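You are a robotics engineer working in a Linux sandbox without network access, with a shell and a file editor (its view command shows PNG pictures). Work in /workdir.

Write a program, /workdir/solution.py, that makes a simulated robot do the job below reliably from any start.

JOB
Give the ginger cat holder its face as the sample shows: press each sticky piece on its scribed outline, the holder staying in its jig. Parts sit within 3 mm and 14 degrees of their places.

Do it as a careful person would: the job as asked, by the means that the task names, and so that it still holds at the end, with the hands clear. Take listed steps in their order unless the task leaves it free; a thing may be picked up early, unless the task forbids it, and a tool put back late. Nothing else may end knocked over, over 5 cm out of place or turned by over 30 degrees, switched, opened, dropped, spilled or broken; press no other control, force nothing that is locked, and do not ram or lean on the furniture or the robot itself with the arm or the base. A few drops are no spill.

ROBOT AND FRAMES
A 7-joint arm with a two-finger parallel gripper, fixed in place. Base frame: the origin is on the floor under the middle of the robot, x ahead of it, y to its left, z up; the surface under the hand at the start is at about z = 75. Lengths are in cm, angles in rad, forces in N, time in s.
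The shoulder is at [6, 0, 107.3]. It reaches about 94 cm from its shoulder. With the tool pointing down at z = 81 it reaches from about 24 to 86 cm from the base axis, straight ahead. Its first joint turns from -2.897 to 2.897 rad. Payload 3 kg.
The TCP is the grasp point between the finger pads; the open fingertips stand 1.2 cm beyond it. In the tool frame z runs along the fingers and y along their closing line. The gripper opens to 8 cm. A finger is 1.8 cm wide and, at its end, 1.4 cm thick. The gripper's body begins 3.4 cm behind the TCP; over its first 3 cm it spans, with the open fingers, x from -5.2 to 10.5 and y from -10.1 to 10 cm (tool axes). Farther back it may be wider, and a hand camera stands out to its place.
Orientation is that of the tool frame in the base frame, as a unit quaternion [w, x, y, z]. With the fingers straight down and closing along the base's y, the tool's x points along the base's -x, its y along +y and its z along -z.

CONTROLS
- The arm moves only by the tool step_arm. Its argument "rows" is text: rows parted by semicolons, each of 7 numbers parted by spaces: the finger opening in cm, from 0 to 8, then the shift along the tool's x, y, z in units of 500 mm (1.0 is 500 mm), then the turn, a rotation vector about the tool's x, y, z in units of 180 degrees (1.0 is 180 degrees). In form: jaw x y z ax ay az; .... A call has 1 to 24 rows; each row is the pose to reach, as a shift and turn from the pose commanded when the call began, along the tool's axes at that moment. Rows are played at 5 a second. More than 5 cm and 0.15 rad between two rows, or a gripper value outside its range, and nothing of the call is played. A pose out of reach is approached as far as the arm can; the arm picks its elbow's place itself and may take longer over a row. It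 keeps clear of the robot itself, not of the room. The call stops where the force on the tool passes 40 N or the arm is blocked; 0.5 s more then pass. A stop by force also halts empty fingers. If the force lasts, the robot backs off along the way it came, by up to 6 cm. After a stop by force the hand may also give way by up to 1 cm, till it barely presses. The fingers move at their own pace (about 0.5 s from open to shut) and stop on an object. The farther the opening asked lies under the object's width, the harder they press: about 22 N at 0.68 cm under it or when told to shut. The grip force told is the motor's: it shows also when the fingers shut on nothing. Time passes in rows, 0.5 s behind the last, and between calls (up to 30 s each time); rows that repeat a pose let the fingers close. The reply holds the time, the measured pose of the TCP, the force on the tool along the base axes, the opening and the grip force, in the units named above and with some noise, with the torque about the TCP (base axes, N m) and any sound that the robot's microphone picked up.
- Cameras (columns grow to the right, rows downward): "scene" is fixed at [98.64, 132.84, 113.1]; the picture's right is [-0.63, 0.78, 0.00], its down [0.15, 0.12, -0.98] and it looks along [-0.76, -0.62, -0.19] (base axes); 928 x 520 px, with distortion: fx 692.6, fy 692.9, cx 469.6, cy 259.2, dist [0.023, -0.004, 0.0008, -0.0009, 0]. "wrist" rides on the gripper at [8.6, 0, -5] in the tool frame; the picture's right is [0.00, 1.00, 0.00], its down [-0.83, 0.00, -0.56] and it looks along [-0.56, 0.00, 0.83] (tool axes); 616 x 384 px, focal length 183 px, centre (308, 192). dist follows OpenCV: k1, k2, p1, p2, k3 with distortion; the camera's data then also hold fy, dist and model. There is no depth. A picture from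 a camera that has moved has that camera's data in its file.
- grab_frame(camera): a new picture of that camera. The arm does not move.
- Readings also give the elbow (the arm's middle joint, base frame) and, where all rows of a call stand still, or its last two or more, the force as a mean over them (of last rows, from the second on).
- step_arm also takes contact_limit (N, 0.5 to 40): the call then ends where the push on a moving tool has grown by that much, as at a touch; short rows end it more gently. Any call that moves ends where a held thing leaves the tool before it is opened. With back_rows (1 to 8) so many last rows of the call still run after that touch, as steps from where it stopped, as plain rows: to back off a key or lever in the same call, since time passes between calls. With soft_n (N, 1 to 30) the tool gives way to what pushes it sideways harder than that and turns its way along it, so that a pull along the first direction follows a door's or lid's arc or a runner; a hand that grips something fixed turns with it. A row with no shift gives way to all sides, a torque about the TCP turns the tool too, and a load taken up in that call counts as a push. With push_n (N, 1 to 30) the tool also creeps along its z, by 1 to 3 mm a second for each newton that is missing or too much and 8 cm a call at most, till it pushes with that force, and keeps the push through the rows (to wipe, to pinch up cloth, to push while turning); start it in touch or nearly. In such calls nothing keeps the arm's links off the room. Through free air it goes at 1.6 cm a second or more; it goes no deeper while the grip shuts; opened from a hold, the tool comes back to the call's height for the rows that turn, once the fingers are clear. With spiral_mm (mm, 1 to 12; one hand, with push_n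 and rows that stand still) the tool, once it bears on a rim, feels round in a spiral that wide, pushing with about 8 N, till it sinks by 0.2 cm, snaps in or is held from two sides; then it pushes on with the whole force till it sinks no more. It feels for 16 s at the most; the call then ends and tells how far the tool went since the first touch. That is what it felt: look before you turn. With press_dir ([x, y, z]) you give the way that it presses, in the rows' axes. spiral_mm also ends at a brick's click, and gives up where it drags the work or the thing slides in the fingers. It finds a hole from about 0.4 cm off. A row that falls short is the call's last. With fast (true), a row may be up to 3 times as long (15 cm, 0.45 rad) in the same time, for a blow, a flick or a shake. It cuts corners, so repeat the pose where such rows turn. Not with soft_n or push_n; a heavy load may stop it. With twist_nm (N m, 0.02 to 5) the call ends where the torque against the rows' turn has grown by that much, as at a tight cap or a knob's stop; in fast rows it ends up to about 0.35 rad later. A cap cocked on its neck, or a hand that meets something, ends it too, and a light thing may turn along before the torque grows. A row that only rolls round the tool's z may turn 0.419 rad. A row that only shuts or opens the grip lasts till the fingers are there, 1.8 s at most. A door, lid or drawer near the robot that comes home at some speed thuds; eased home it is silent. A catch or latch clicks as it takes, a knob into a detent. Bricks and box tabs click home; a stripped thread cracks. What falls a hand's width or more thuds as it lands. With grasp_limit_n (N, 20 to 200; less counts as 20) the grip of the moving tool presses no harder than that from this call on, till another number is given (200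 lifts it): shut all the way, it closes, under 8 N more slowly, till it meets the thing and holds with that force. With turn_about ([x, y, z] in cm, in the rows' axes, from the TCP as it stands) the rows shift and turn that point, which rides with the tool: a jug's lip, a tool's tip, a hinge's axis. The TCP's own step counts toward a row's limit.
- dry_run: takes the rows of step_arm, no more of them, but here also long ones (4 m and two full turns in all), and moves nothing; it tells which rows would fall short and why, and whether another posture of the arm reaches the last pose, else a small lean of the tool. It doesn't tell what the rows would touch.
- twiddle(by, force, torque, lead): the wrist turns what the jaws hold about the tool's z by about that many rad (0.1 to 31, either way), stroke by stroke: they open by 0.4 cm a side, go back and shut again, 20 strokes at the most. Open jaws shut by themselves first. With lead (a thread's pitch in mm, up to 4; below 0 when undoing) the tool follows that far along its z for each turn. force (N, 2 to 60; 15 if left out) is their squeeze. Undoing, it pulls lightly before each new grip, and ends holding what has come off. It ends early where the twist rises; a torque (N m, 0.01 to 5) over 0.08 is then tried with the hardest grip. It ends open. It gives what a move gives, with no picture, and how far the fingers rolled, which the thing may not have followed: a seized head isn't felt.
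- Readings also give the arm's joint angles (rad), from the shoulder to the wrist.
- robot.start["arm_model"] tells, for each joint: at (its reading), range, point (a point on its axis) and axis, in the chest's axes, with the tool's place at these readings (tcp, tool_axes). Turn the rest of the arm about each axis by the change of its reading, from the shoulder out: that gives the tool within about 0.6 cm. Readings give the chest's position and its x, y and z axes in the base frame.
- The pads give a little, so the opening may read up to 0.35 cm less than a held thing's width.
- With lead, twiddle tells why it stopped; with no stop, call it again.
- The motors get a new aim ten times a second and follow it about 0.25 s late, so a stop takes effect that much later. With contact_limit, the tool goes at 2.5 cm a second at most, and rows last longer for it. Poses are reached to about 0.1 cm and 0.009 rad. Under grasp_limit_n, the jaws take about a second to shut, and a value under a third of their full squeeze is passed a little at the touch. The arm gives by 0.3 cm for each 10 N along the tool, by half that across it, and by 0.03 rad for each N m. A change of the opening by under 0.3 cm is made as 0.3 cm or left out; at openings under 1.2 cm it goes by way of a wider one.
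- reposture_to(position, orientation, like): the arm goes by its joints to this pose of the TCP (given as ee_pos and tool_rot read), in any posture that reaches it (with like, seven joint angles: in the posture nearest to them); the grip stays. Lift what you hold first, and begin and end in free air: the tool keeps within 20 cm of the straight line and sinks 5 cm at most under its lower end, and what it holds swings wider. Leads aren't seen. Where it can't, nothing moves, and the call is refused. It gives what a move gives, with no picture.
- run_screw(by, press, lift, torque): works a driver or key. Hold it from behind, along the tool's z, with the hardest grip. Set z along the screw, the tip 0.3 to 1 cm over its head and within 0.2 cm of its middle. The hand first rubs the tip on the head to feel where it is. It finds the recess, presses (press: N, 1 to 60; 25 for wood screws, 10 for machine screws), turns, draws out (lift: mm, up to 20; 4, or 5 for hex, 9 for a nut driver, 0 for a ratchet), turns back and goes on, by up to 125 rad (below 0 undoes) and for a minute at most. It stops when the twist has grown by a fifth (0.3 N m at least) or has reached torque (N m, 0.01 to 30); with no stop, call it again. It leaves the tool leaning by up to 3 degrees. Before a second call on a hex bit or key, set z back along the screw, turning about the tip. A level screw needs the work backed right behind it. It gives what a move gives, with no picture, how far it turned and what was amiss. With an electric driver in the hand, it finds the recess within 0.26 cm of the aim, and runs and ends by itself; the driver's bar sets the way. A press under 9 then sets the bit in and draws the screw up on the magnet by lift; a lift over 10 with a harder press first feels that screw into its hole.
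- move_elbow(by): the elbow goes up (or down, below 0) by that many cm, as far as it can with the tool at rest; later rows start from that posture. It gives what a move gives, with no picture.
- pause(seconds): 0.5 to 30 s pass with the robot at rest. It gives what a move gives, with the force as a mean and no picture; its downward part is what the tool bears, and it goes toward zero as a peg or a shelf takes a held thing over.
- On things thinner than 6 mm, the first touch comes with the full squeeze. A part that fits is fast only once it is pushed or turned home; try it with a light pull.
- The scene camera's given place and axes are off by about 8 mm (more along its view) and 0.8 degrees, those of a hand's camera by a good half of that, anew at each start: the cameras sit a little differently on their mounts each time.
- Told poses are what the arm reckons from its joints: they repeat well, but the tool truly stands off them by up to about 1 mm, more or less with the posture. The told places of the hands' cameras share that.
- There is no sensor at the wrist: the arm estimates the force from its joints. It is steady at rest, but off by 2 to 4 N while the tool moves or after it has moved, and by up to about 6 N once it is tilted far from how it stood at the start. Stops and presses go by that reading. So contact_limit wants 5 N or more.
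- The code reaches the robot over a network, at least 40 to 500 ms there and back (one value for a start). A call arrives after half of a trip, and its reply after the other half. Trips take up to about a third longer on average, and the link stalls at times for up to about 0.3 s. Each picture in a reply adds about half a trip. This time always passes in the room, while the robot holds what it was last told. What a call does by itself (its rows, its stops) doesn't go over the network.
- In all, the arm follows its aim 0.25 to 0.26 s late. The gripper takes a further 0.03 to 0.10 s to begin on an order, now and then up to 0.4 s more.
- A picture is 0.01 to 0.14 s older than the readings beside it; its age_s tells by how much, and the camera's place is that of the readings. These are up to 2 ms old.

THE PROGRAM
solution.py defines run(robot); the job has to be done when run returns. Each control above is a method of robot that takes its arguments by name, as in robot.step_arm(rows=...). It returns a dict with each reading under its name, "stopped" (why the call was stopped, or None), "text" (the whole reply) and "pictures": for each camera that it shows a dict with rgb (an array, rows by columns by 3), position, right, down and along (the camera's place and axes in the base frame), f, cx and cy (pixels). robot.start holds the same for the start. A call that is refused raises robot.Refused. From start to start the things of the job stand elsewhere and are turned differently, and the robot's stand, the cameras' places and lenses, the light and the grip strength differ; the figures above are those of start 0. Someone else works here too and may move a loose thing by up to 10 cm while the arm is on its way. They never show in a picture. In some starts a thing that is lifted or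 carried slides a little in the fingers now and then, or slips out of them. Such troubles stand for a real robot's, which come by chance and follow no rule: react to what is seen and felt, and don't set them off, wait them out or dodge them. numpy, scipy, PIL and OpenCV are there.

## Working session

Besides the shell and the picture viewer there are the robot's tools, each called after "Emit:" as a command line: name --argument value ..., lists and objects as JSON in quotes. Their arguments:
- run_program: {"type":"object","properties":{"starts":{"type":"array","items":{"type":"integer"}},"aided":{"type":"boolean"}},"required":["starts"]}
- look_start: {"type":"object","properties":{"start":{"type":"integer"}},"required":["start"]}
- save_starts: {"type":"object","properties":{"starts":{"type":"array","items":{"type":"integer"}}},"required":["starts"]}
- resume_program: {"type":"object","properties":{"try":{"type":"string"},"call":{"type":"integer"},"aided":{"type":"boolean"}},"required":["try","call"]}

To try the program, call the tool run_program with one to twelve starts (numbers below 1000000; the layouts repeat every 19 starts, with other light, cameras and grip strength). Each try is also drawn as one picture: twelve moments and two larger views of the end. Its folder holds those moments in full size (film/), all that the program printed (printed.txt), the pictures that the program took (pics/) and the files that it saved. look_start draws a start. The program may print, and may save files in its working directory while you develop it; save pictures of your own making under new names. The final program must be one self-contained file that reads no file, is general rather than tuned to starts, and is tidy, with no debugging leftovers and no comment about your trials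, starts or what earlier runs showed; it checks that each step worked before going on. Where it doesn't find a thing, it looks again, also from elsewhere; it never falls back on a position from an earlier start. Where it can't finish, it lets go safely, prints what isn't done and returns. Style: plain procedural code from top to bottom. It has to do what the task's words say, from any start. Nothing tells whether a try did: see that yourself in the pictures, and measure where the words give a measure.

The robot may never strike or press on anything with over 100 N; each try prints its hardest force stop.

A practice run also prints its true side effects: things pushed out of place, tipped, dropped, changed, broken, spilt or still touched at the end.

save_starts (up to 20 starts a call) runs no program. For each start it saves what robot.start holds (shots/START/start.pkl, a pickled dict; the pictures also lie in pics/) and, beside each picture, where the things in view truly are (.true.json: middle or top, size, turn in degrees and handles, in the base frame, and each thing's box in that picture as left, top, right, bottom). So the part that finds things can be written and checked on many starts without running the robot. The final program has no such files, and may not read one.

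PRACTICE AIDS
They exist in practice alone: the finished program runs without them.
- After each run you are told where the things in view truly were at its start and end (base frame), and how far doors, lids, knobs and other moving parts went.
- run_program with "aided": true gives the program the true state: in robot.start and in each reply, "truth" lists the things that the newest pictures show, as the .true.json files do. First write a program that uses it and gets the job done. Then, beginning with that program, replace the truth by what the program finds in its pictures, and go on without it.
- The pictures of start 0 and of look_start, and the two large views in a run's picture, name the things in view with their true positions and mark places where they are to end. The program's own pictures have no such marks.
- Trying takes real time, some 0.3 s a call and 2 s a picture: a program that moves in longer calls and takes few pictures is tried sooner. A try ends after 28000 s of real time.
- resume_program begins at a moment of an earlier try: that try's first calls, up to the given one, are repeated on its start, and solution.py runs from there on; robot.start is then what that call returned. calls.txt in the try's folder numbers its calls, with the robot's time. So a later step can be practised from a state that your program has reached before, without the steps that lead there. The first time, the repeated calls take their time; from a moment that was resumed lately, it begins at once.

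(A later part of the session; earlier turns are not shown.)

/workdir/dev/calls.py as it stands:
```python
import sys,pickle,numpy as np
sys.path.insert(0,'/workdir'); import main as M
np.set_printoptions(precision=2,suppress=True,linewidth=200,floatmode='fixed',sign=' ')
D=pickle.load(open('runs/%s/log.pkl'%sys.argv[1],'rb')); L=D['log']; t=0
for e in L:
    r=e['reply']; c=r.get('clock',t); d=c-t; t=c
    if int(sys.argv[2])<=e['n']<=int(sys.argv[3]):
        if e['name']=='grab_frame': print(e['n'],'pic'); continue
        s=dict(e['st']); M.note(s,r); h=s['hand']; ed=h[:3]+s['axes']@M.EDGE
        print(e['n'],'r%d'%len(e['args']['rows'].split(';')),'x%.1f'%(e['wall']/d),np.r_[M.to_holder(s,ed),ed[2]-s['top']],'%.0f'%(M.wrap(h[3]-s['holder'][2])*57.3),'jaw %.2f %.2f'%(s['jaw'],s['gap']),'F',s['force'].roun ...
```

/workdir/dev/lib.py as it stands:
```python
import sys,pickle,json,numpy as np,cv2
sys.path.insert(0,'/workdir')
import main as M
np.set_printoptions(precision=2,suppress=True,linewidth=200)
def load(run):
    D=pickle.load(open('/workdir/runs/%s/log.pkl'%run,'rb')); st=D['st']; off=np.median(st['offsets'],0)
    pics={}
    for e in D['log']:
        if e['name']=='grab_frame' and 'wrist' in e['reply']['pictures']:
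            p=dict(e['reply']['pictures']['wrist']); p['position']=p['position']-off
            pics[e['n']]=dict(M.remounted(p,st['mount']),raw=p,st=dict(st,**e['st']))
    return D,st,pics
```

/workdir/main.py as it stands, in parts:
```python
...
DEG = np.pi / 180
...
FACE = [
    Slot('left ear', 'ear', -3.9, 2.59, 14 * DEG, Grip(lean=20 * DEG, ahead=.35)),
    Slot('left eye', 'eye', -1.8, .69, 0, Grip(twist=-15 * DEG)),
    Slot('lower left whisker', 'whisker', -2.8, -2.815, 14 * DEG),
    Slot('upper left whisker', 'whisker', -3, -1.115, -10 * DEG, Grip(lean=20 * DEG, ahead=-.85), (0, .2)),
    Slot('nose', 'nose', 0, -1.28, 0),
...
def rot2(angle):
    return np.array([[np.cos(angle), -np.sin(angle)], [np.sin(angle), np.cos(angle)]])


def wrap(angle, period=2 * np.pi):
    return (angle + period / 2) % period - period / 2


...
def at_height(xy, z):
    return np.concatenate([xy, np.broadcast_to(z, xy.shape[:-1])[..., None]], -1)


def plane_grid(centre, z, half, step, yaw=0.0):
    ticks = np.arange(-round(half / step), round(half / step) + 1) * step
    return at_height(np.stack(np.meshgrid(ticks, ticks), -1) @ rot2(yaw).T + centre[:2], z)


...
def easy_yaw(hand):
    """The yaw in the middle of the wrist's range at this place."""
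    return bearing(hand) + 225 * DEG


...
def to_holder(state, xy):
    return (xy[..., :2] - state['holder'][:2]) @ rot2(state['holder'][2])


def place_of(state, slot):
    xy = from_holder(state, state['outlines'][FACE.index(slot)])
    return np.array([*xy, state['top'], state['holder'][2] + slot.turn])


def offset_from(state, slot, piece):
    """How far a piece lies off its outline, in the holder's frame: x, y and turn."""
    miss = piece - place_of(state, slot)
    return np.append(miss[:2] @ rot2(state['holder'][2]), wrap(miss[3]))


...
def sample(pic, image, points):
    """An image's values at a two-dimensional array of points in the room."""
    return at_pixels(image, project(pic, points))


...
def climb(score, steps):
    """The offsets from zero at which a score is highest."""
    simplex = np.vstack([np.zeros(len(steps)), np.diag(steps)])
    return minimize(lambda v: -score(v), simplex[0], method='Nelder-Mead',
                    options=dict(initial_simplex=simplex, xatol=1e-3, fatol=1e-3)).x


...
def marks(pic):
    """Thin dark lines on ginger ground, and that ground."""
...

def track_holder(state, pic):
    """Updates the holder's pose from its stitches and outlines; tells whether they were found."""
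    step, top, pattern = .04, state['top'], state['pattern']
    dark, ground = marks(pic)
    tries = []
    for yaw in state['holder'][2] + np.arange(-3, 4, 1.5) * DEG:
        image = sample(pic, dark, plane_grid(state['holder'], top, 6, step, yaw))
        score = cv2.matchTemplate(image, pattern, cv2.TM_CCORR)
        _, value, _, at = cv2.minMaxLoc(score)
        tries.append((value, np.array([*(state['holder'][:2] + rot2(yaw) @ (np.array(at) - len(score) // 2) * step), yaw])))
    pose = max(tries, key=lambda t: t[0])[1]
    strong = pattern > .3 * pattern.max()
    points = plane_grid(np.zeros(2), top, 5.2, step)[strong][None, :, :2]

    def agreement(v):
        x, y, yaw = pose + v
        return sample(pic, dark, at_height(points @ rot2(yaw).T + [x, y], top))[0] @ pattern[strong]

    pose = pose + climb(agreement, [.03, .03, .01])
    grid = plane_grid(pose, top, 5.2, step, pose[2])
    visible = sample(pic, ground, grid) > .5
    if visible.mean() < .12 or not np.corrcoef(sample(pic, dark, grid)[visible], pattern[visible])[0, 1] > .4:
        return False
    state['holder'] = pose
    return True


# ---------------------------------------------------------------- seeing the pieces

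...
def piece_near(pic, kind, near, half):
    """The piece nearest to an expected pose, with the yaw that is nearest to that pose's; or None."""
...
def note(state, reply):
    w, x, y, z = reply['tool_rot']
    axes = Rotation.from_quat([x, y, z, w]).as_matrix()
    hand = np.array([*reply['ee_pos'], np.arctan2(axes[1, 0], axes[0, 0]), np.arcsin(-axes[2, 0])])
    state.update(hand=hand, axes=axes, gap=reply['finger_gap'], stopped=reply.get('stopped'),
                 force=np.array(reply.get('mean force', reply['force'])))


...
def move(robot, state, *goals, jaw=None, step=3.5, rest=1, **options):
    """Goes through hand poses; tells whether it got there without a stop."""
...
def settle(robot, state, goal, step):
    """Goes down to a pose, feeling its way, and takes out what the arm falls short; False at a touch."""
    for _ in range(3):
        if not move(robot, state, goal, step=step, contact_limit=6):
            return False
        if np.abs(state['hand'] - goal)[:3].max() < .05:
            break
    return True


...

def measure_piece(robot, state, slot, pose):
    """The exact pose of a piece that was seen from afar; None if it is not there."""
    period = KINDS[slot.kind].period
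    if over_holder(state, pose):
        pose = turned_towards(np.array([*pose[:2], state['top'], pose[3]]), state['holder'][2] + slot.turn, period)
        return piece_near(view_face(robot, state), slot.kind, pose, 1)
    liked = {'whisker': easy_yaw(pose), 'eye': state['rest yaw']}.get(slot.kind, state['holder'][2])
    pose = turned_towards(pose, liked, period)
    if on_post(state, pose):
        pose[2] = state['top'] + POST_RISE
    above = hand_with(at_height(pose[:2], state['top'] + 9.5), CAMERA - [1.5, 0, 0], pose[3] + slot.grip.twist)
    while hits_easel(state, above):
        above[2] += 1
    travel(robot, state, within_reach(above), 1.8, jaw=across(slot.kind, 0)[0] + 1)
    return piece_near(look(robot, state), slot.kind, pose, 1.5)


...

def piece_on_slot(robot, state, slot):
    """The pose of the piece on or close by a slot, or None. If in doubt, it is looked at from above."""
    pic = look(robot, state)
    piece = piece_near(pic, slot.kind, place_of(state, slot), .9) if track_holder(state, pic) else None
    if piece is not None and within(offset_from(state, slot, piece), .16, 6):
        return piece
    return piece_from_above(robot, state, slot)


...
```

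```bash
cd /workdir; cat > dev/t15.py <<'EOF'
from lib import *
from scipy.spatial.transform import Rotation as Ro
def chain(run):
    D=pickle.load(open('/workdir/runs/%s/log.pkl'%run,'rb')); s={}; M.note(s,D['start']); p=s['hand'][:3].copy(); A=s['axes']; q0=np.array(D['start']['joint angles']); out=[]
    for e in D['log']:
        if e['name']!='step_arm': continue
        rows=np.array([[float(v) for v in r.split()] for r in e['args']['rows'].split(';')]); r=e['reply']
        P=p+rows[:,1:4]*50@A.T; A2=A@Ro.from_rotvec(rows[-1,4:]*np.pi).as_matrix(); M.note(s,r); q=np.array(r['joint angles'])
        if r['stopped']: p=s['hand'][:3].copy(); A=s['axes']; out.append(None); q0=q; continue
        d=P[-1]-p; p=P[-1]; A=A2
        out.append(dict(n=e['n'],e=s['hand'][:3]-p,d=d,dq=q-q0,er=Ro.from_matrix(s['axes']@A.T).as_rotvec(),F=s['force'],cl='contact_limit' in e['args'],rows=len(rows))); q0=q
    return out
if __name__=='__main__':
  for run in sys.argv[1:]:
    O=chain(run); G=[o for o in O if o and abs(o['F'][2])<6]
    E=np.array([o['e'] for o in G]); print(run,'mean',E.mean(0).round(3).tolist(),'sd',E.std(0).round(3).tolist())
    for name,sel in (('still',lambda o:np.linalg.norm(o['d'])<1e-3),('small',lambda o:1e-3<np.linalg.norm(o['d'])<.25),('mid',lambda o:.25<np.linalg.norm(o['d'])<2.5),('big',lambda o:2.5<np.linalg.norm(o['d']))):
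        pr=[(a['e'],b['e'],b['d']) for a,b in zip(O,O[1:]) if a and b and abs(a['F'][2])<6>abs(b['F'][2]) and sel(b)]
        a,b,d=np.array(pr).transpose(1,0,2); print('  ',name,len(a),'sd change',(b-a).std(0).round(3).tolist(),'corr e,d',[round(np.corrcoef((b-a)[:,k],d[:,k])[0,1],2) if name!='still' else 0 for k in range(3)])
  for o in O[120:150]: print(o and (o['n'],o['rows'],o['d'],o['e'],o['er']*57))
EOF
cd dev; python t15.py 017_start9 017_start11 017_start8 2>&1 | sed 's/array//g; s/np.float64//g'
```

```text
017_start9 mean [-0.004, 0.102, -0.029] sd [0.032, 0.049, 0.033]
   still 18 sd change [0.012, 0.013, 0.03] corr e,d [0, 0, 0]
   small 15 sd change [0.045, 0.043, 0.035] corr e,d [(0.49), (0.58), (-0.26)]
   mid 52 sd change [0.035, 0.042, 0.043] corr e,d [(0.4), (-0.16), (-0.15)]
   big 35 sd change [0.044, 0.051, 0.039] corr e,d [(0.49), (-0.25), (0.22)]
017_start11 mean [-0.023, 0.006, 0.005] sd [0.039, 0.043, 0.052]
   still 20 sd change [0.017, 0.026, 0.03] corr e,d [0, 0, 0]
   small 15 sd change [0.042, 0.033, 0.041] corr e,d [(-0.02), (0.46), (-0.02)]
   mid 60 sd change [0.033, 0.037, 0.035] corr e,d [(-0.02), (0.22), (-0.31)]
   big 38 sd change [0.053, 0.049, 0.07] corr e,d [(0.27), (-0.56), (0.28)]
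017_start8 mean [-0.007, -0.03, -0.005] sd [0.035, 0.038, 0.031]
   still 20 sd change [0.027, 0.011, 0.009] corr e,d [0, 0, 0]
   small 25 sd change [0.041, 0.046, 0.035] corr e,d [(0.42), (0.43), (0.21)]
   mid 65 sd change [0.036, 0.046, 0.039] corr e,d [(0.2), (0.11), (-0.12)]
   big 41 sd change [0.042, 0.033, 0.032] corr e,d [(0.21), (-0.12), (0.09)]
(161, 5, ([-0.44, -7.12, -2.13]), ([-0.03, -0.1 ,  0.  ]), ([-0.09,  0.2 , -0.02]))
(162, 4, ([ 0.05,  0.06, -0.93]), ([-0.01, -0.04, -0.01]), ([-0.18,  0.12, -0.23]))
(163, 2, ([-0.03, -0.06,  0.01]), ([-0.  , -0.02, -0.02]), ([-0.26,  0.04, -0.05]))
(164, 3, ([0., 0., 0.]), ([-0.  , -0.02, -0.02]), ([-0.26, -0.04, -0.05]))
(165, 2, ([ 0.  , -0.01,  1.36]), ([-0.04, -0.09,  0.01]), ([-0.27, -0.13, -0.05]))
(166, 13, ([-15.82,  -2.97,  -0.96]), ([-0.08, -0.05,  0.03]), ([-0.04, -0.15, -0.09]))
(168, 5, ([ 0.02, -0.01, -0.59]), ([-0.06,  0.03,  0.08]), ([-0.12,  0.2 , -0.3 ]))
None
(170, 3, ([0., 0., 0.]), ([-0.01, -0.01,  0.01]), ([-0.15,  0.04,  0.  ]))
(171, 6, ([-0. , -0. ,  1.6]), ([ 0.03, -0.06,  0.  ]), ([-0.02, -0.42,  0.11]))
(173, 5, ([-0.11,  0.04, -0.89]), ([-0.02, -0.05, -0.01]), ([-0.09, -0.07,  0.12]))
(174, 2, ([ 0.05, -0.  , -0.39]), ([-0.05, -0.04, -0.  ]), ([ 0.25, -0.11,  0.24]))
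(175, 15, ([ 0.04, -0.29, -1.02]), ([-0.02,  0.21,  0.84]), ([ 0.24, -0.22,  0.37]))
(176, 8, ([0.01, 0.29, 3.01]), ([ 0.02, -0.01, -0.01]), ([-0.2 , -0.17,  0.25]))
(178, 12, ([19.82,  9.73,  0.87]), ([-0.02, -0.02, -0.01]), ([-0.2 , -0.17,  0.24]))
(180, 5, ([-0.37, -5.28, -2.03]), ([-0.04, -0.03,  0.03]), ([-0.04, -0.17,  0.1 ]))
(181, 4, ([ 0.05,  0.01, -1.02]), ([-0.05,  0.03,  0.02]), ([ 0.12, -0.18,  0.13]))
(182, 2, ([ 0.01, -0.06,  0.01]), ([ 0.02, -0.01,  0.01]), ([ 0.28, -0.18, -0.01]))
(183, 2, ([-0.07,  0.04,  0.01]), ([0.01, 0.06, 0.  ]), ([ 0.28, -0.18, -0.14]))
(184, 3, ([0., 0., 0.]), ([0.01, 0.06, 0.  ]), ([ 0.44, -0.19, -0.14]))
(185, 2, ([0.  , 0.01, 1.36]), ([ 0.01, -0.05,  0.07]), ([ 0.44, -0.18, -0.14]))
(186, 12, ([-17.6 ,  -2.53,  -0.94]), ([ 0.04, -0.09,  0.02]), ([ 0.09, -0.1 ,  0.37]))
(188, 3, ([-0.54,  0.09, -0.08]), ([ 0.02, -0.05, -0.04]), ([-0.  , -0.34,  0.24]))
(189, 4, ([ 0.02, -0.04, -0.44]), ([0.01, 0.01, 0.03]), ([ 0.33, -0.19,  0.11]))
(190, 2, ([ 0.01, -0.06, -0.07]), ([ 0.02, -0.05, -0.01]), ([-0.14, -0.01, -0.01]))
(191, 2, ([-0.01,  0.06,  0.04]), ([-0.02, -0.06, -0.05]), ([-0.24, -0.24, -0.14]))
(192, 3, ([0., 0., 0.]), ([ 0.  , -0.06, -0.04]), ([ 0.06,  0.12, -0.14]))
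(193, 6, ([-0. ,  0. ,  1.6]), ([-0.01, -0.05,  0.01]), ([-0.02, -0.2 , -0.14]))
(195, 14, ([-4.1 ,  6.88,  5.08]), ([-0.  , -0.04, -0.04]), ([ 0.06, -0.45,  0.05]))
(197, 13, ([ 4.23, -6.89, -5.77]), ([ 0.01, -0.03,  0.  ]), ([ 0.02, -0.11,  0.21]))
```

```bash
cd /workdir; cat > dev/t16.py <<'EOF'
from lib import *
from main import *
def track4(state,pic,z=True):
    step, top, pattern = .04, state['top'], state['pattern']
    dark, ground = marks(pic)
    tries = []
    for yaw in state['holder'][2] + np.arange(-1.5, 2, .75) * DEG:
        image = sample(pic, dark, plane_grid(state['holder'], top, 5.48, step, yaw))
        score = cv2.matchTemplate(image, pattern, cv2.TM_CCORR)
        _, value, _, at = cv2.minMaxLoc(score)
        tries.append((value, np.array([*(state['holder'][:2] + rot2(yaw) @ (np.array(at) - len(score) // 2) * step), yaw,0])))
    pose = max(tries, key=lambda t: t[0])[1]
    strong = pattern > .3 * pattern.max()
    points = plane_grid(np.zeros(2), top, 5.2, step)[strong][None, :, :2]
    ray=np.append(state['holder'][:2]-pic['position'][:2],[0,top-pic['position'][2]]); ray/=ray[3]
    free=np.vstack([np.eye(4)[:3],ray])[:4 if z else 3]
    def agreement(v):
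        x, y, yaw,dz = pose + v@free
        return sample(pic, dark, at_height(points @ rot2(yaw).T + [x, y], top+dz))[0] @ pattern[strong]
    pose = pose + climb(agreement, [.03, .03, .01,.05][:len(free)])@free
    grid = plane_grid(pose, top+pose[3], 5.2, step, pose[2])
    visible = sample(pic, ground, grid) > .5
    return pose,visible.mean(),np.corrcoef(sample(pic, dark, grid)[visible], pattern[visible])[0, 1]
if __name__=='__main__':
  for run in sys.argv[1:]:
    D,st,P=load(run); H0=st['holder']; print(run,'top %.2f'%st['top'],st['mount']*[1,1,1,57,57,57])
    for n,p in P.items():
        s=p['st']; h=s['hand']
        if n<12 or abs(to_holder(s,h)[0])>7 or h[2]>84: continue
        a,v,c=track4(s,p,False); b,v,c2=track4(s,p)
        f=lambda a:'%5.2f %5.2f %5.1f'%(*(a[:2]-H0[:2])@rot2(H0[2]),(a[2]-H0[2])*57)
        print('%3d x%2.0f h%.1f y%4.0f l%2.0f |'%(n,to_holder(s,h)[0],h[2]-s['top']-1.22,wrap(h[3]-H0[2])*57,h[4]*57),f(a),'c%.2f |'%c,f(b),'z%5.2f c%.2f v%.2f'%(b[3],c2,v))
EOF
cd dev; python t16.py 017_start7 017_start8
```

```text
017_start7 top 76.26 [ 0.35 -0.68  0.4  -0.42  0.11  0.41]
 13 x-5 h5.3 y   1 l 0 |  0.83  0.22 357.2 c0.13 |  0.86  0.23 357.2 z 0.07 c0.14 v0.61
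 15 x-1 h2.3 y  -0 l 0 |  0.05  0.08  -0.5 c0.84 |  0.08  0.08  -0.5 z 0.04 c0.86 v0.65
 25 x 7 h3.3 y  -8 l-0 |  0.12  0.11  -0.4 c0.67 |  0.12  0.11  -0.5 z-0.00 c0.67 v0.59
 32 x-4 h0.8 y  13 l20 |  0.19  0.25  -0.3 c0.56 |  0.06  0.09  -0.4 z-0.08 c0.76 v0.57
 37 x-4 h1.9 y  14 l20 |  0.12  0.21  -0.5 c0.64 |  0.05  0.08  -0.4 z-0.09 c0.80 v0.61
 47 x-4 h0.9 y  13 l20 |  0.06  0.30  -1.0 c0.60 | -0.01  0.18  -1.1 z-0.07 c0.76 v0.58
 49 x-4 h0.9 y  13 l20 |  0.08  0.28  -1.0 c0.61 |  0.01  0.16  -1.1 z-0.07 c0.76 v0.58
 53 x-4 h1.8 y  13 l21 |  0.07  0.29  -1.1 c0.67 |  0.00  0.17  -1.0 z-0.08 c0.79 v0.61
 58 x-4 h2.6 y  12 l20 |  0.04  0.21  -1.1 c0.76 |  0.01  0.14  -1.0 z-0.06 c0.81 v0.63
 60 x 6 h3.3 y -25 l-0 |  0.10  0.27  -1.0 c0.84 |  0.04  0.21  -1.0 z-0.04 c0.84 v0.60
 66 x-2 h0.5 y -16 l-0 |  0.09  0.13  -1.1 c0.83 |  0.06  0.13  -1.1 z-0.04 c0.86 v0.51
 72 x-2 h1.6 y -16 l-0 |  0.07  0.13  -1.3 c0.87 |  0.05  0.13  -1.2 z-0.03 c0.87 v0.57
 80 x-2 h2.3 y -16 l-0 |  0.02  0.11  -1.1 c0.89 |  0.01  0.12  -1.1 z-0.02 c0.89 v0.58
 90 x-3 h0.6 y  12 l-0 |  0.06  0.13  -1.1 c0.82 |  0.04  0.13  -1.1 z-0.04 c0.84 v0.53
 95 x-3 h1.7 y  13 l-0 |  0.03  0.14  -1.1 c0.86 |  0.02  0.14  -1.1 z-0.03 c0.87 v0.57
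100 x-3 h2.4 y  12 l 0 |  0.01  0.09  -1.1 c0.86 |  0.01  0.09  -1.1 z 0.01 c0.86 v0.58
109 x-4 h0.8 y -11 l20 |  0.19  0.04  -1.6 c0.50 |  0.00  0.04  -1.1 z-0.10 c0.81 v0.51
114 x-4 h1.9 y -12 l20 |  0.09 -0.05  -0.6 c0.62 |  0.02 -0.05  -0.3 z-0.08 c0.82 v0.53
122 x-4 h0.9 y -12 l20 |  0.12 -0.05  -0.6 c0.61 |  0.02 -0.04  -0.4 z-0.07 c0.83 v0.52
124 x-4 h0.8 y -11 l20 |  0.19 -0.07  -0.8 c0.52 |  0.02 -0.05  -0.4 z-0.10 c0.82 v0.51
129 x-4 h1.9 y -11 l20 |  0.05 -0.06   0.2 c0.67 | -0.01 -0.05   0.3 z-0.07 c0.83 v0.53
139 x-4 h0.8 y  -9 l20 |  0.25 -0.04  -0.2 c0.49 |  0.04 -0.02  -0.1 z-0.11 c0.83 v0.51
141 x-4 h0.9 y -10 l20 |  0.21 -0.05  -0.3 c0.49 |  0.02 -0.03  -0.0 z-0.11 c0.83 v0.51
146 x-4 h1.9 y -10 l20 |  0.13 -0.04  -0.4 c0.59 |  0.02 -0.03  -0.1 z-0.09 c0.83 v0.53
017_start8 top 76.25 [-0.26 -0.08  1.32  0.1  -0.01  0.31]
 13 x-5 h5.3 y   1 l 0 | -0.05  0.08   0.9 c0.87 | -0.05  0.09   0.9 z 0.06 c0.90 v0.67
 15 x-1 h2.3 y   1 l-0 | -0.06  0.07   0.9 c0.81 | -0.03  0.09   0.9 z 0.07 c0.86 v0.67
 33 x-4 h0.8 y  15 l20 | -0.02  0.08   1.0 c0.64 |  0.02  0.16   1.0 z 0.04 c0.70 v0.51
 38 x-4 h1.9 y  15 l20 | -0.04  0.08   0.9 c0.72 | -0.01  0.14   0.9 z 0.04 c0.78 v0.57
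 43 x-4 h2.6 y  15 l20 |  0.02  0.14   0.9 c0.79 |  0.04  0.18   0.9 z 0.03 c0.81 v0.58
 45 x 5 h3.2 y -19 l 0 | -0.05  0.02   0.9 c0.79 |  0.03  0.13   0.9 z 0.07 c0.82 v0.58
 53 x-2 h0.5 y -14 l-0 |  0.00  0.13   0.8 c0.85 | -0.00  0.12   0.8 z-0.02 c0.86 v0.53
 57 x-2 h1.6 y -14 l 0 | -0.03  0.15   0.8 c0.86 | -0.03  0.15   0.8 z-0.01 c0.86 v0.59
 62 x-2 h2.4 y -14 l-0 | -0.04  0.09   0.7 c0.87 | -0.04  0.09   0.7 z-0.00 c0.87 v0.61
 71 x-3 h0.6 y  15 l-0 | -0.05  0.08   0.8 c0.81 | -0.06  0.08   0.8 z-0.03 c0.82 v0.56
 76 x-3 h1.7 y  15 l 1 | -0.05  0.08   0.7 c0.84 | -0.05  0.07   0.7 z-0.01 c0.84 v0.60
 81 x-3 h2.4 y  15 l 0 | -0.02  0.04   0.8 c0.85 | -0.02  0.04   0.8 z 0.01 c0.85 v0.61
 90 x-4 h0.8 y  -9 l20 | -0.03  0.09   0.9 c0.76 |  0.00  0.09   0.8 z 0.03 c0.79 v0.46
 94 x-4 h1.9 y  -9 l20 |  0.05  0.11   1.1 c0.73 |  0.09  0.11   0.9 z 0.04 c0.77 v0.49
 99 x-4 h2.6 y  -9 l20 |  0.08  0.11   0.9 c0.77 |  0.09  0.11   1.0 z 0.03 c0.79 v0.55
109 x-0 h0.7 y   0 l 0 |  0.04  0.07   0.9 c0.84 |  0.05  0.08   0.9 z 0.01 c0.84 v0.40
115 x 0 h1.6 y   1 l-0 |  0.04  0.06   0.9 c0.84 |  0.04  0.06   0.9 z-0.00 c0.84 v0.46
120 x 0 h2.5 y   1 l 0 |  0.05  0.06   1.0 c0.81 |  0.05  0.06   1.0 z-0.01 c0.81 v0.49
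122 x 6 h3.3 y  -2 l-0 |  0.04  0.02   0.9 c0.69 |  0.08  0.06   0.8 z 0.03 c0.69 v0.41
130 x 4 h0.6 y -13 l-0 |  0.05  0.04   0.9 c0.79 |  0.07  0.04   0.9 z 0.01 c0.79 v0.33
136 x 4 h1.6 y -13 l 0 |  0.06  0.06   0.8 c0.75 |  0.08  0.08   0.8 z 0.02 c0.76 v0.36
141 x 4 h2.4 y -13 l-0 |  0.02  0.03   0.9 c0.71 |  0.05  0.05   0.9 z 0.03 c0.72 v0.44
149 x 2 h0.6 y  16 l 0 |  0.04  0.07   0.9 c0.81 |  0.08  0.11   0.9 z 0.04 c0.82 v0.25
153 x 2 h1.6 y  16 l 0 |  0.05  0.08   0.7 c0.76 |  0.06  0.10   0.6 z 0.02 c0.76 v0.34
158 x 2 h2.3 y  15 l 0 |  0.04  0.02   0.9 c0.73 |  0.05  0.03   0.9 z 0.02 c0.73 v0.37
167 x 3 h0.7 y -13 l 0 |  0.02  0.03   1.1 c0.71 | -0.06  0.08   0.9 z-0.08 c0.73 v0.20
172 x 3 h1.7 y -13 l-0 | -0.02  0.03   0.9 c0.68 | -0.11  0.05   0.9 z-0.09 c0.69 v0.26
177 x 3 h2.4 y -13 l-0 | -0.00  0.02   0.8 c0.65 | -0.11  0.04   0.8 z-0.12 c0.68 v0.30
187 x 5 h0.7 y-168 l-0 | -0.03  0.01   0.9 c0.62 | -0.00  0.01   1.0 z-0.05 c0.66 v0.42
194 x 5 h1.7 y-168 l 0 | -0.49  0.00   0.1 c0.33 | -0.47 -0.00   0.3 z-0.05 c0.33 v0.45
211 x 4 h0.6 y-167 l 0 |  0.03 -0.03   0.1 c0.62 |  0.03 -0.03   0.2 z-0.05 c0.64 v0.41
224 x 4 h0.7 y  13 l-0 | -0.01 -0.03   0.1 c0.50 | -0.04 -0.04   0.1 z-0.02 c0.50 v0.17
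226 x 5 h0.7 y  10 l-0 |  0.00  0.00   0.0 c0.44 | -0.01 -0.01   0.0 z-0.01 c0.44 v0.14
```

```bash
cd /workdir; python - <<'EOF'
import pickle,glob,collections,re
C=collections.Counter()
for f in glob.glob('runs/01[457]*/log.pkl'):
    for e in pickle.load(open(f,'rb'))['log']:
        if e['name']=='step_arm': C[(re.sub(r'[-\d.]+','#',e['reply']['text'].split('\n')[0])[:230],bool(e['reply']['stopped']))]+=1
for k,v in C.most_common(12): print(v,k)
EOF
python dev/calls.py 017_start11 116 132; python dev/calls.py 017_start9 74 81
```

```text
2321 ('clock: #', False)
70 ('clock: #', True)
116 r5 x1.1 [ 12.75   5.63   3.39] 2 jaw 2.39 2.42 F [ 0 -2  0] 
117 pic
118 r5 x1.0 [ 19.68   6.25   1.10] 1 jaw 2.39 2.42 F [ 0 -1  1] 
119 r4 x1.3 [ 19.67   6.15   0.17] 1 jaw 2.39 2.42 F [ 0 -1  3] 
120 r3 x1.6 [ 19.66   6.14   0.17] 1 jaw 1.09 1.29 F [-1 -1  3] 
121 r2 x1.6 [ 19.72   6.09   1.58] 1 jaw 1.09 1.29 F [-1 -1 -2] 
122 r9 x1.5 [ 4.72  2.65  0.62] -14 jaw 1.09 1.29 F [ 0 -1 -1] 
123 pic
124 r5 x2.1 [ 4.82  2.59  0.13] -14 jaw 1.09 1.29 F [ 0 -1  1] 
125 r2 x3.2 [ 4.82  2.62  0.12] -14 jaw 1.09 1.29 F [ 1  0  2] 
126 r2 x2.4 [ 4.77  2.58  0.11] -14 jaw 1.09 1.29 F [ 1  1  5] 
127 r3 x1.8 [ 4.76  2.53  0.00] -14 jaw 1.74 1.72 F [ 0  0  2] 
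128 r6 x1.4 [ 4.75  2.50  1.53] -14 jaw 1.74 1.72 F [-1  0 -1] 
129 pic
130 r13 x0.9 [-0.07  5.25  6.78] -90 jaw 8.00 8.00 F [ 1 -1 -2] 
131 pic
132 r12 x1.1 [ 5.17  2.63  0.99] -15 jaw 1.89 1.87 F [ 0 -1  0] 
74 r3 x1.5 [-1.98 -2.65  0.04] 14 jaw 0.69 0.70 F [ 2  0  0] 
75 r6 x1.2 [-1.96 -2.67  1.63] 14 jaw 0.69 0.70 F [ 2 -1 -1] 
76 pic
77 r5 x0.9 [-1.97 -2.63  0.78] 14 jaw 0.00 0.00 F [ 1  1  1] 
78 r2 x1.7 [-2.08 -2.56  0.38] 14 jaw 0.00 0.00 F [ 2  0  2] 
79 r16 x1.4 [-1.89 -2.63  0.21] 14 jaw 0.00 0.00 F [  2   0  18] 
80 r8 x1.1 [-1.94 -2.63  2.47] 14 jaw 0.00 0.00 F [ 2  0  0] 
81 pic
```

```bash
cd /workdir; python - <<'EOF'
import pickle,glob,collections,re
C=collections.Counter()
for f in glob.glob('runs/0*/log.pkl'):
    try: L=pickle.load(open(f,'rb'))['log']
    except Exception as e: continue
    for e in L:
        if e['name']=='step_arm':
            for l in e['reply']['text'].split('\n'):
                C[(re.sub(r'[-\d.]+','#',l)[:260],bool(e['reply']['stopped']))]+=1
for k,v in C.most_common(60):
    if len(k[0])>40: print(v,k)
EOF
```

```text
2646 ("joints allow a turn about the tool's z of: [#, #]", False)
2646 ('chest axes: [[#, #, #], [#, #, #], [#, #, #]]', False)
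76 ("joints allow a turn about the tool's z of: [#, #]", True)
76 ('chest axes: [[#, #, #], [#, #, #], [#, #, #]]', True)
71 ("stopped in row #: the force on the tool changed by as much as was asked; the commanded pose now lies on the row's line, as far along as the tool got", True)
60 ('out of reach, approached as far as the arm can: row # (row #: joint # at its end (# is at the shoulder); short by # cm and # rad)', False)
6 ("out of reach, approached as far as the arm can: row # (row #: the arm would meet the robot's body; short by # cm and # rad)", False)
4 ('stopped in row #: the held thing left the tool; the commanded pose is now the measured one', True)
2 ('out of reach, approached as far as the arm can: row # (row #: the arm is stretched; short by # cm and # rad)', False)
1 ('out of reach, approached as far as the arm can: row # (row #: joint # at its end (# is at the shoulder); short by # cm and # rad)', True)
1 ('stopped in row #: the force on the tool passed its limit at # N (the readings are from after the stop); the commanded pose is now the measured one', True)
```

```bash
cd /workdir; python - <<'EOF'
import pickle,glob,collections,re
for f in sorted(glob.glob('runs/01[4-7]*/log.pkl')):
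    L=pickle.load(open(f,'rb'))['log']; o=[]
    for e in L:
        if e['name']=='step_arm':
            for l in e['reply']['text'].split('\n'):
                if l.startswith('out of reach'): o.append((e['n'],l[48:150]))
    if o: print(f,len(o),o[:2])
print({k:v for k,v in L[5]['reply'].items() if k not in('pictures','text')} if L[5]['name']=='step_arm' else {k:v for k,v in L[4]['reply'].items() if k not in('pictures','text')})
EOF
```

```text
runs/014_start0/log.pkl 2 [(188, 'row 3 (row 3: the arm is stretched; short by 0.4 cm and 0.0 rad)'), (189, 'row 4 (row 4: the arm is stretched; short by 1.7 cm and 0.0 rad)')]
runs/015_start7/log.pkl 61 [(372, 'row 4 (row 4: joint 7 at its end (1 is at the shoulder); short by 0.0 cm and 0.07 rad)'), (376, 'row 4 (row 4: joint 7 at its end (1 is at the shoulder); short by 0.9 cm and 0.175 rad)')]
runs/015_start8/log.pkl 6 [(92, "row 13 (row 13: the arm would meet the robot's body; short by 2.2 cm and 0.0 rad)"), (93, "row 2 (row 2: the arm would meet the robot's body; short by 3.5 cm and 0.0 rad)")]
{'stopped': None, 'clock': 11.5, 'ee_pos': [44.25, 48.49, 86.23], 'tool_rot': [-0.001, -0.359, 0.934, -0.001], 'force': [1.4, -0.9, 1.6], 'moment': [0.06, 0.07, 0.23], 'finger_gap': 8.01, 'grasp_force': 0.0, 'joint angles': [0.709, 0.501, 0.202, 1.955, -0.152, 0.703, 0.271], 'elbow': [21.79, 15.8, 131.11], "joints allow a turn about the tool's z of": [2.443, -4.363], 'chest position': [0.01, -0.01, 107.29], 'chest axes': [[1.0, 0.0, 0.0], [0.0, 1.0, 0.0], [0.0, 0.0, 1.0]]}
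```

```bash
cd /workdir; python - <<'EOF'
import pickle,glob,numpy as np,main as M
np.set_printoptions(precision=2,suppress=True,linewidth=200)
L=pickle.load(open('runs/015_start7/log.pkl','rb'))['log']
for e in L[364:384]:
    if e['name']=='step_arm':
        s={};M.note(s,e['reply']); h=s['hand']; print(e['n'],h[:3],'%.0f'%(M.wrap(h[3]-M.easy_yaw(h))*57.3),np.array(e['reply']['joint angles']),e['reply']["joints allow a turn about the tool's z of"],'out of reach' in e['reply']['text'])
R=[]
for f in sorted(glob.glob('runs/01[4-7]*/log.pkl')):
    if '015_start7' in f or '015_start8' in f: continue
    X=[]
    for e in pickle.load(open(f,'rb'))['log']:
        if e['name']=='step_arm':
            s={};M.note(s,e['reply']); h=s['hand']; X.append((M.wrap(h[3]-M.easy_yaw(h))*57.3,e['reply']['joint angles'][6]*57.3))
    X=np.array(X); d=X.sum(1); d2=X[:,0]-X[:,1]; print(f,'rel',X[:,0].min().round(),X[:,0].max().round(),'q7',X[:,1].min().round(),X[:,1].max().round(),'rel-q7',d2.min().round(),d2.max().round())
EOF
```

```text
366 [56.43 51.75 86.18] -46 [ 0.86  1.   -0.1   1.02  0.09  1.39 -0.02] [2.269, -3.84] False
368 [44.09 49.18 79.77] 37 [ 0.73  0.64  0.18  1.93 -0.18  0.59 -1.32] [4.014, -2.793] False
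370 [47.19 43.25 78.42] 180 [ 0.23  0.73  0.57  1.98 -0.67  0.63 -3.48] [6.283, -0.349] False
371 [47.22 43.3  77.92] -180 [ 0.23  0.74  0.58  1.98 -0.67  0.62 -3.5 ] [6.283, -0.349] False
372 [46.8 43.3 77.7] -159 [-0.08  0.97  0.93  1.93 -1.08  0.85 -3.65] [6.283, 0.0] True
373 [46.84 43.28 77.71] -159 [-0.08  0.97  0.93  1.94 -1.08  0.85 -3.64] [6.283, 0.0] False
374 [46.86 43.28 77.69] -159 [-0.08  0.97  0.93  1.94 -1.08  0.85 -3.65] [6.283, 0.0] False
375 [46.82 43.28 78.94] -159 [-0.09  0.95  0.95  1.95 -1.06  0.86 -3.65] [6.283, 0.0] False
376 [47.16 43.35 82.92] -154 [-0.35  1.41  1.4   1.93 -1.48  1.35 -3.64] [5.76, 0.0] True
378 [47.15 43.34 82.95] -153 [-0.37  1.54  1.48  1.93 -1.58  1.46 -3.65] [5.585, 0.0] True
380 [47.25 43.24 82.93] -153 [-0.37  1.53  1.47  1.93 -1.57  1.45 -3.65] [5.585, 0.0] True
382 [47.24 43.24 82.92] -153 [-0.37  1.53  1.47  1.93 -1.57  1.45 -3.65] [5.585, 0.0] True
384 [47.24 43.24 82.93] -153 [-0.37  1.53  1.47  1.93 -1.57  1.45 -3.65] [5.585, 0.0] True
runs/014_start0/log.pkl rel -118.0 86.0 q7 -113.0 72.0 rel-q7 -190.0 199.0
runs/014_start5/log.pkl rel -121.0 86.0 q7 -124.0 67.0 rel-q7 -189.0 210.0
runs/015_start1/log.pkl rel -126.0 81.0 q7 -110.0 81.0 rel-q7 -207.0 189.0
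runs/015_start2/log.pkl rel -126.0 82.0 q7 -103.0 88.0 rel-q7 -214.0 185.0
runs/015_start3/log.pkl rel -128.0 81.0 q7 -119.0 80.0 rel-q7 -208.0 200.0
runs/015_start6/log.pkl rel -121.0 87.0 q7 -108.0 82.0 rel-q7 -203.0 194.0
runs/016_start3/log.pkl rel 52.0 52.0 q7 -87.0 -84.0 rel-q7 136.0 139.0
runs/017_start10/log.pkl rel -117.0 87.0 q7 -128.0 59.0 rel-q7 -176.0 215.0
runs/017_start11/log.pkl rel -120.0 86.0 q7 -108.0 83.0 rel-q7 -204.0 195.0
runs/017_start3/log.pkl rel -125.0 82.0 q7 -120.0 72.0 rel-q7 -196.0 201.0
runs/017_start7/log.pkl rel -124.0 80.0 q7 -103.0 81.0 rel-q7 -205.0 183.0
runs/017_start8/log.pkl rel -125.0 81.0 q7 -104.0 88.0 rel-q7 -213.0 185.0
runs/017_start9/log.pkl rel -129.0 75.0 q7 -102.0 87.0 rel-q7 -215.0 176.0
```

```bash
cd /workdir; python - <<'EOF'
s=open('main.py').read()
def rep(a,b):
    global s
    assert s.count(a)==1,(s.count(a),a)
    s=s.replace(a,b)
def between(a,b,new):
    global s
    i=s.index(a); j=s.index(b,i) if b else len(s)
    s=s[:i]+new+s[j:]
between("def track_holder","# ---------------------------------------------------------------- seeing the pieces",'''def match_marks(state, pic, dark, ground, reach):
    """Lays the holder's stitches and outlines over a picture: how well they agree, and x, y, yaw and rise."""
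    step, top, pattern, last = .04, state['top'], state['pattern'], state['holder']
    tries = []
    for yaw in last[2] + np.linspace(-5, 5, 5) * reach * DEG:
        score = cv2.matchTemplate(sample(pic, dark, plane_grid(last, top, 5.2 + reach, step, yaw)), pattern, cv2.TM_CCORR)
        _, value, _, at = cv2.minMaxLoc(score)
        tries.append((value, np.array([*(last[:2] + rot2(yaw) @ (np.array(at) - len(score) // 2) * step), yaw, 0])))
    pose = max(tries, key=lambda t: t[0])[1]
    strong = pattern > .3 * pattern.max()
    points = plane_grid(np.zeros(2), top, 5.2, step)[strong][None, :, :2]
    free = np.eye(4)
    free[3, :2] = (last[:2] - pic['position'][:2]) / (top - pic['position'][2])

    def agreement(v):
        x, y, yaw, rise = pose + v @ free
        seen = sample(pic, dark, at_height(points @ rot2(yaw).T + [x, y], top + rise))[0]
        return seen @ pattern[strong] / (1 + 4 * rise ** 2)

    pose = pose + climb(agreement, [.03, .03, .01, .05]) @ free
    grid = plane_grid(pose, top + pose[3], 5.2, step, pose[2])
    visible = sample(pic, ground, grid) > .5
    if visible.mean() < .1:
        return 0, pose
    return np.nan_to_num(np.corrcoef(sample(pic, dark, grid)[visible], pattern[visible])[0, 1]), pose


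def track_holder(state, pic):
    """Updates the holder's pose, and the picture's height over it; tells whether the holder was found."""
    seen = marks(pic)
    near, far = (match_marks(state, pic, *seen, reach) for reach in (.24, .8))
    score, pose = far if far[0] > max(near[0] + .1, .5) else near
    if score < .4 or abs(pose[3]) > .25:
        return False
    state['holder'] = pose[:3]
    pic['position'] = pic['position'] - [0, 0, pose[3]]
    return True


''')
rep("""    for _ in range(3):
        if not move(robot, state, goal, step=step, contact_limit=6):
            return False
        if np.abs(state['hand'] - goal)[:3].max() < .05:
""","""    for _ in range(2):
        if not move(robot, state, goal, step=step, contact_limit=6):
            return False
        if np.abs(state['hand'] - goal)[:3].max() < .09:
""")
open('main.py','w').write(s)
EOF
cat > dev/t17.py <<'EOF'
from lib import *
from main import *
import time
for run in sys.argv[1:]:
    D,st,P=load(run); H0=st['holder']; lines=open('/workdir/runs/%s/trace.txt'%run).read().split('\n'); cur={}; sl=None; own={}
    for l in lines:
        w=l.split()
        if len(w)>3 and w[2]=='measure_piece': sl=[s for s in FACE if l.split('measure_piece ')[1].startswith(s.name)][0]
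        if len(w)>3 and w[2]=='piece_on_slot': own[int(w[0])]=sl; own[int(w[0])-2]=sl
    s=dict(st,holder=P[15]['st']['holder'] if 15 in P else P[min(k for k in P if k>14)]['st']['holder']); o=[]; C=[]; t=time.time()
    for n,p in P.items():
        h=p['st']['hand']
        if n<20 or abs(to_holder(s,h)[0])>5.9 or h[2]>85: continue
        m=marks(p); a,b=(match_marks(s,p,*m,r) for r in(.24,.8)); ok=track_holder(s,p); C.append(a[0])
        if not ok or np.abs(a[1]-b[1]).max()>.1: o.append('[%d %s %.2f %.2f]'%(n,ok,a[0],b[0]))
        if n in own and h[2]>78.5:
            q=piece_near(p,own[n].kind,place_of(s,own[n]),.9)
            o.append('%d%s%s'%(FACE.index(own[n]),'A' if h[2]>82 else 'q','None' if q is None else '(%.2f %.2f)'%tuple(offset_from(s,own[n],q)[:2])))
    print(run,'minc %.2f'%min(C),' '.join(o).replace('0.','.'))
    if h[2]>82: print('    final',' '.join('None' if q is None else '(%.2f %.2f)'%tuple(offset_from(s,f,q)[:2]) for f in FACE for q in [piece_near(p,f.kind,place_of(s,f),.9)]).replace('0.','.'))
EOF
cd dev; python t17.py 017_start{3,7,8,9,10,11}
```

```text
017_start3 minc 0.44 0q(-.16 -.08) 0A(.03 .00) 0q(-.09 -.07) 1q(-.03 -.08) 1q(-.06 -.07) 2q(-.08 -.01) 2q(-.08 -.01) 3q(-.04 .03) 3q(-.05 .03) 4q(-.04 .01) 4q(-.07 .02) 5q(-.06 -.02) 5q(-.08 -.03) 6q(-.11 -.07) 6q(-.13 -.05) 7q(-.10 .02) [178 True .46 .36] 7q(-.12 -.02) 8q(.11 .03) 8q(.17 .05) 8A(.01 .02)
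    final (.02 -.00) (.01 -.08) (-.06 .00) (.00 .02) (-.02 -.01) (-.03 .02) (-.06 -.03) (-.07 -.03) (.01 -.01)
017_start7 minc 0.76 0q(.09 .18) 0A(.17 .27) 0q(-.06 .10) 0q(-.10 .13) 1q(.17 .01) 1A(.18 .01) 1q(.14 .02) 2q(.05 .03) 2q(.06 .03) 3q(.02 .11) 3A(.25 .07) 3q(.16 .11) 3A(.21 .10) 3q(.24 .01) 3A(.26 .01)
    final (-.02 .19) (.19 .01) (.19 -.24) (.26 .01) None None None None None
017_start8 minc 0.44 0q(.03 -.07) 0q(.03 -.06) 1q(.03 -.02) 1q(-.01 -.01) 2q(-.02 .01) 2q(-.06 -.02) 3q(-.11 -.04) 3q(-.16 -.00) 3A(-.11 -.00) 4q(-.02 -.02) 4q(-.02 -.02) 5q(.01 -.05) 5q(-.01 -.05) 6q(-.01 -.05) 6q(-.03 -.03) 7q(.05 .04) 7q(.15 -.02) [187 True .66 .44] 8q(-.43 .02) 8A(-.51 -.00) [211 True .64 .43]
017_start9 minc 0.59 0q(-.11 -.02) 0qNone 0A(-.03 .05) 1q(.02 -.03) 1q(-.04 -.01) 2q(-.04 -.01) 2q(.16 .04) 3q(-.02 .01) 3q(-.04 .01) 4q(.01 -.00) 4q(-.04 -.02) 5q(.06 .01) 5q(.06 .03) 6q(.02 .06) 6q(-.00 .10) 7q(-.10 .05) 7q(-.11 .04)
017_start10 minc 0.70 0q(.09 .05) 0q(.12 .06) 1q(-.00 .00) 1q(-.01 .01) 2q(-.06 .08) 2q(-.07 .08) 3q(-.02 .06) 3q(-.13 .09) 3A(-.06 .11) 4q(-.04 .03) 4q(-.03 .03) 5q(-.02 .06) 5q(-.04 .06)
017_start11 minc 0.61 0q(-.03 .03) 0q(.01 .04) 1q(.06 .05) 1q(.03 .06) 2q(-.08 .02) 2q(-.05 .01) 3q(.04 .09) 3q(-.03 -.01) 4q(.02 .03) 4q(-.01 .04) 5q(.28 .01) 5A(.29 .05) 5q(.07 .07) 5q(.07 .06) 6q(.03 .01) 6q(.01 .02) 7q(-.08 -.02) 7q(-.09 -.09) 8q(.13 .01) 8q(.09 .08)
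    final (.04 .11) (.06 .06) (-.05 .02) (-.00 .01) (-.00 .02) (.11 .11) (.06 .05) (-.07 -.08) (.00 .07)
```

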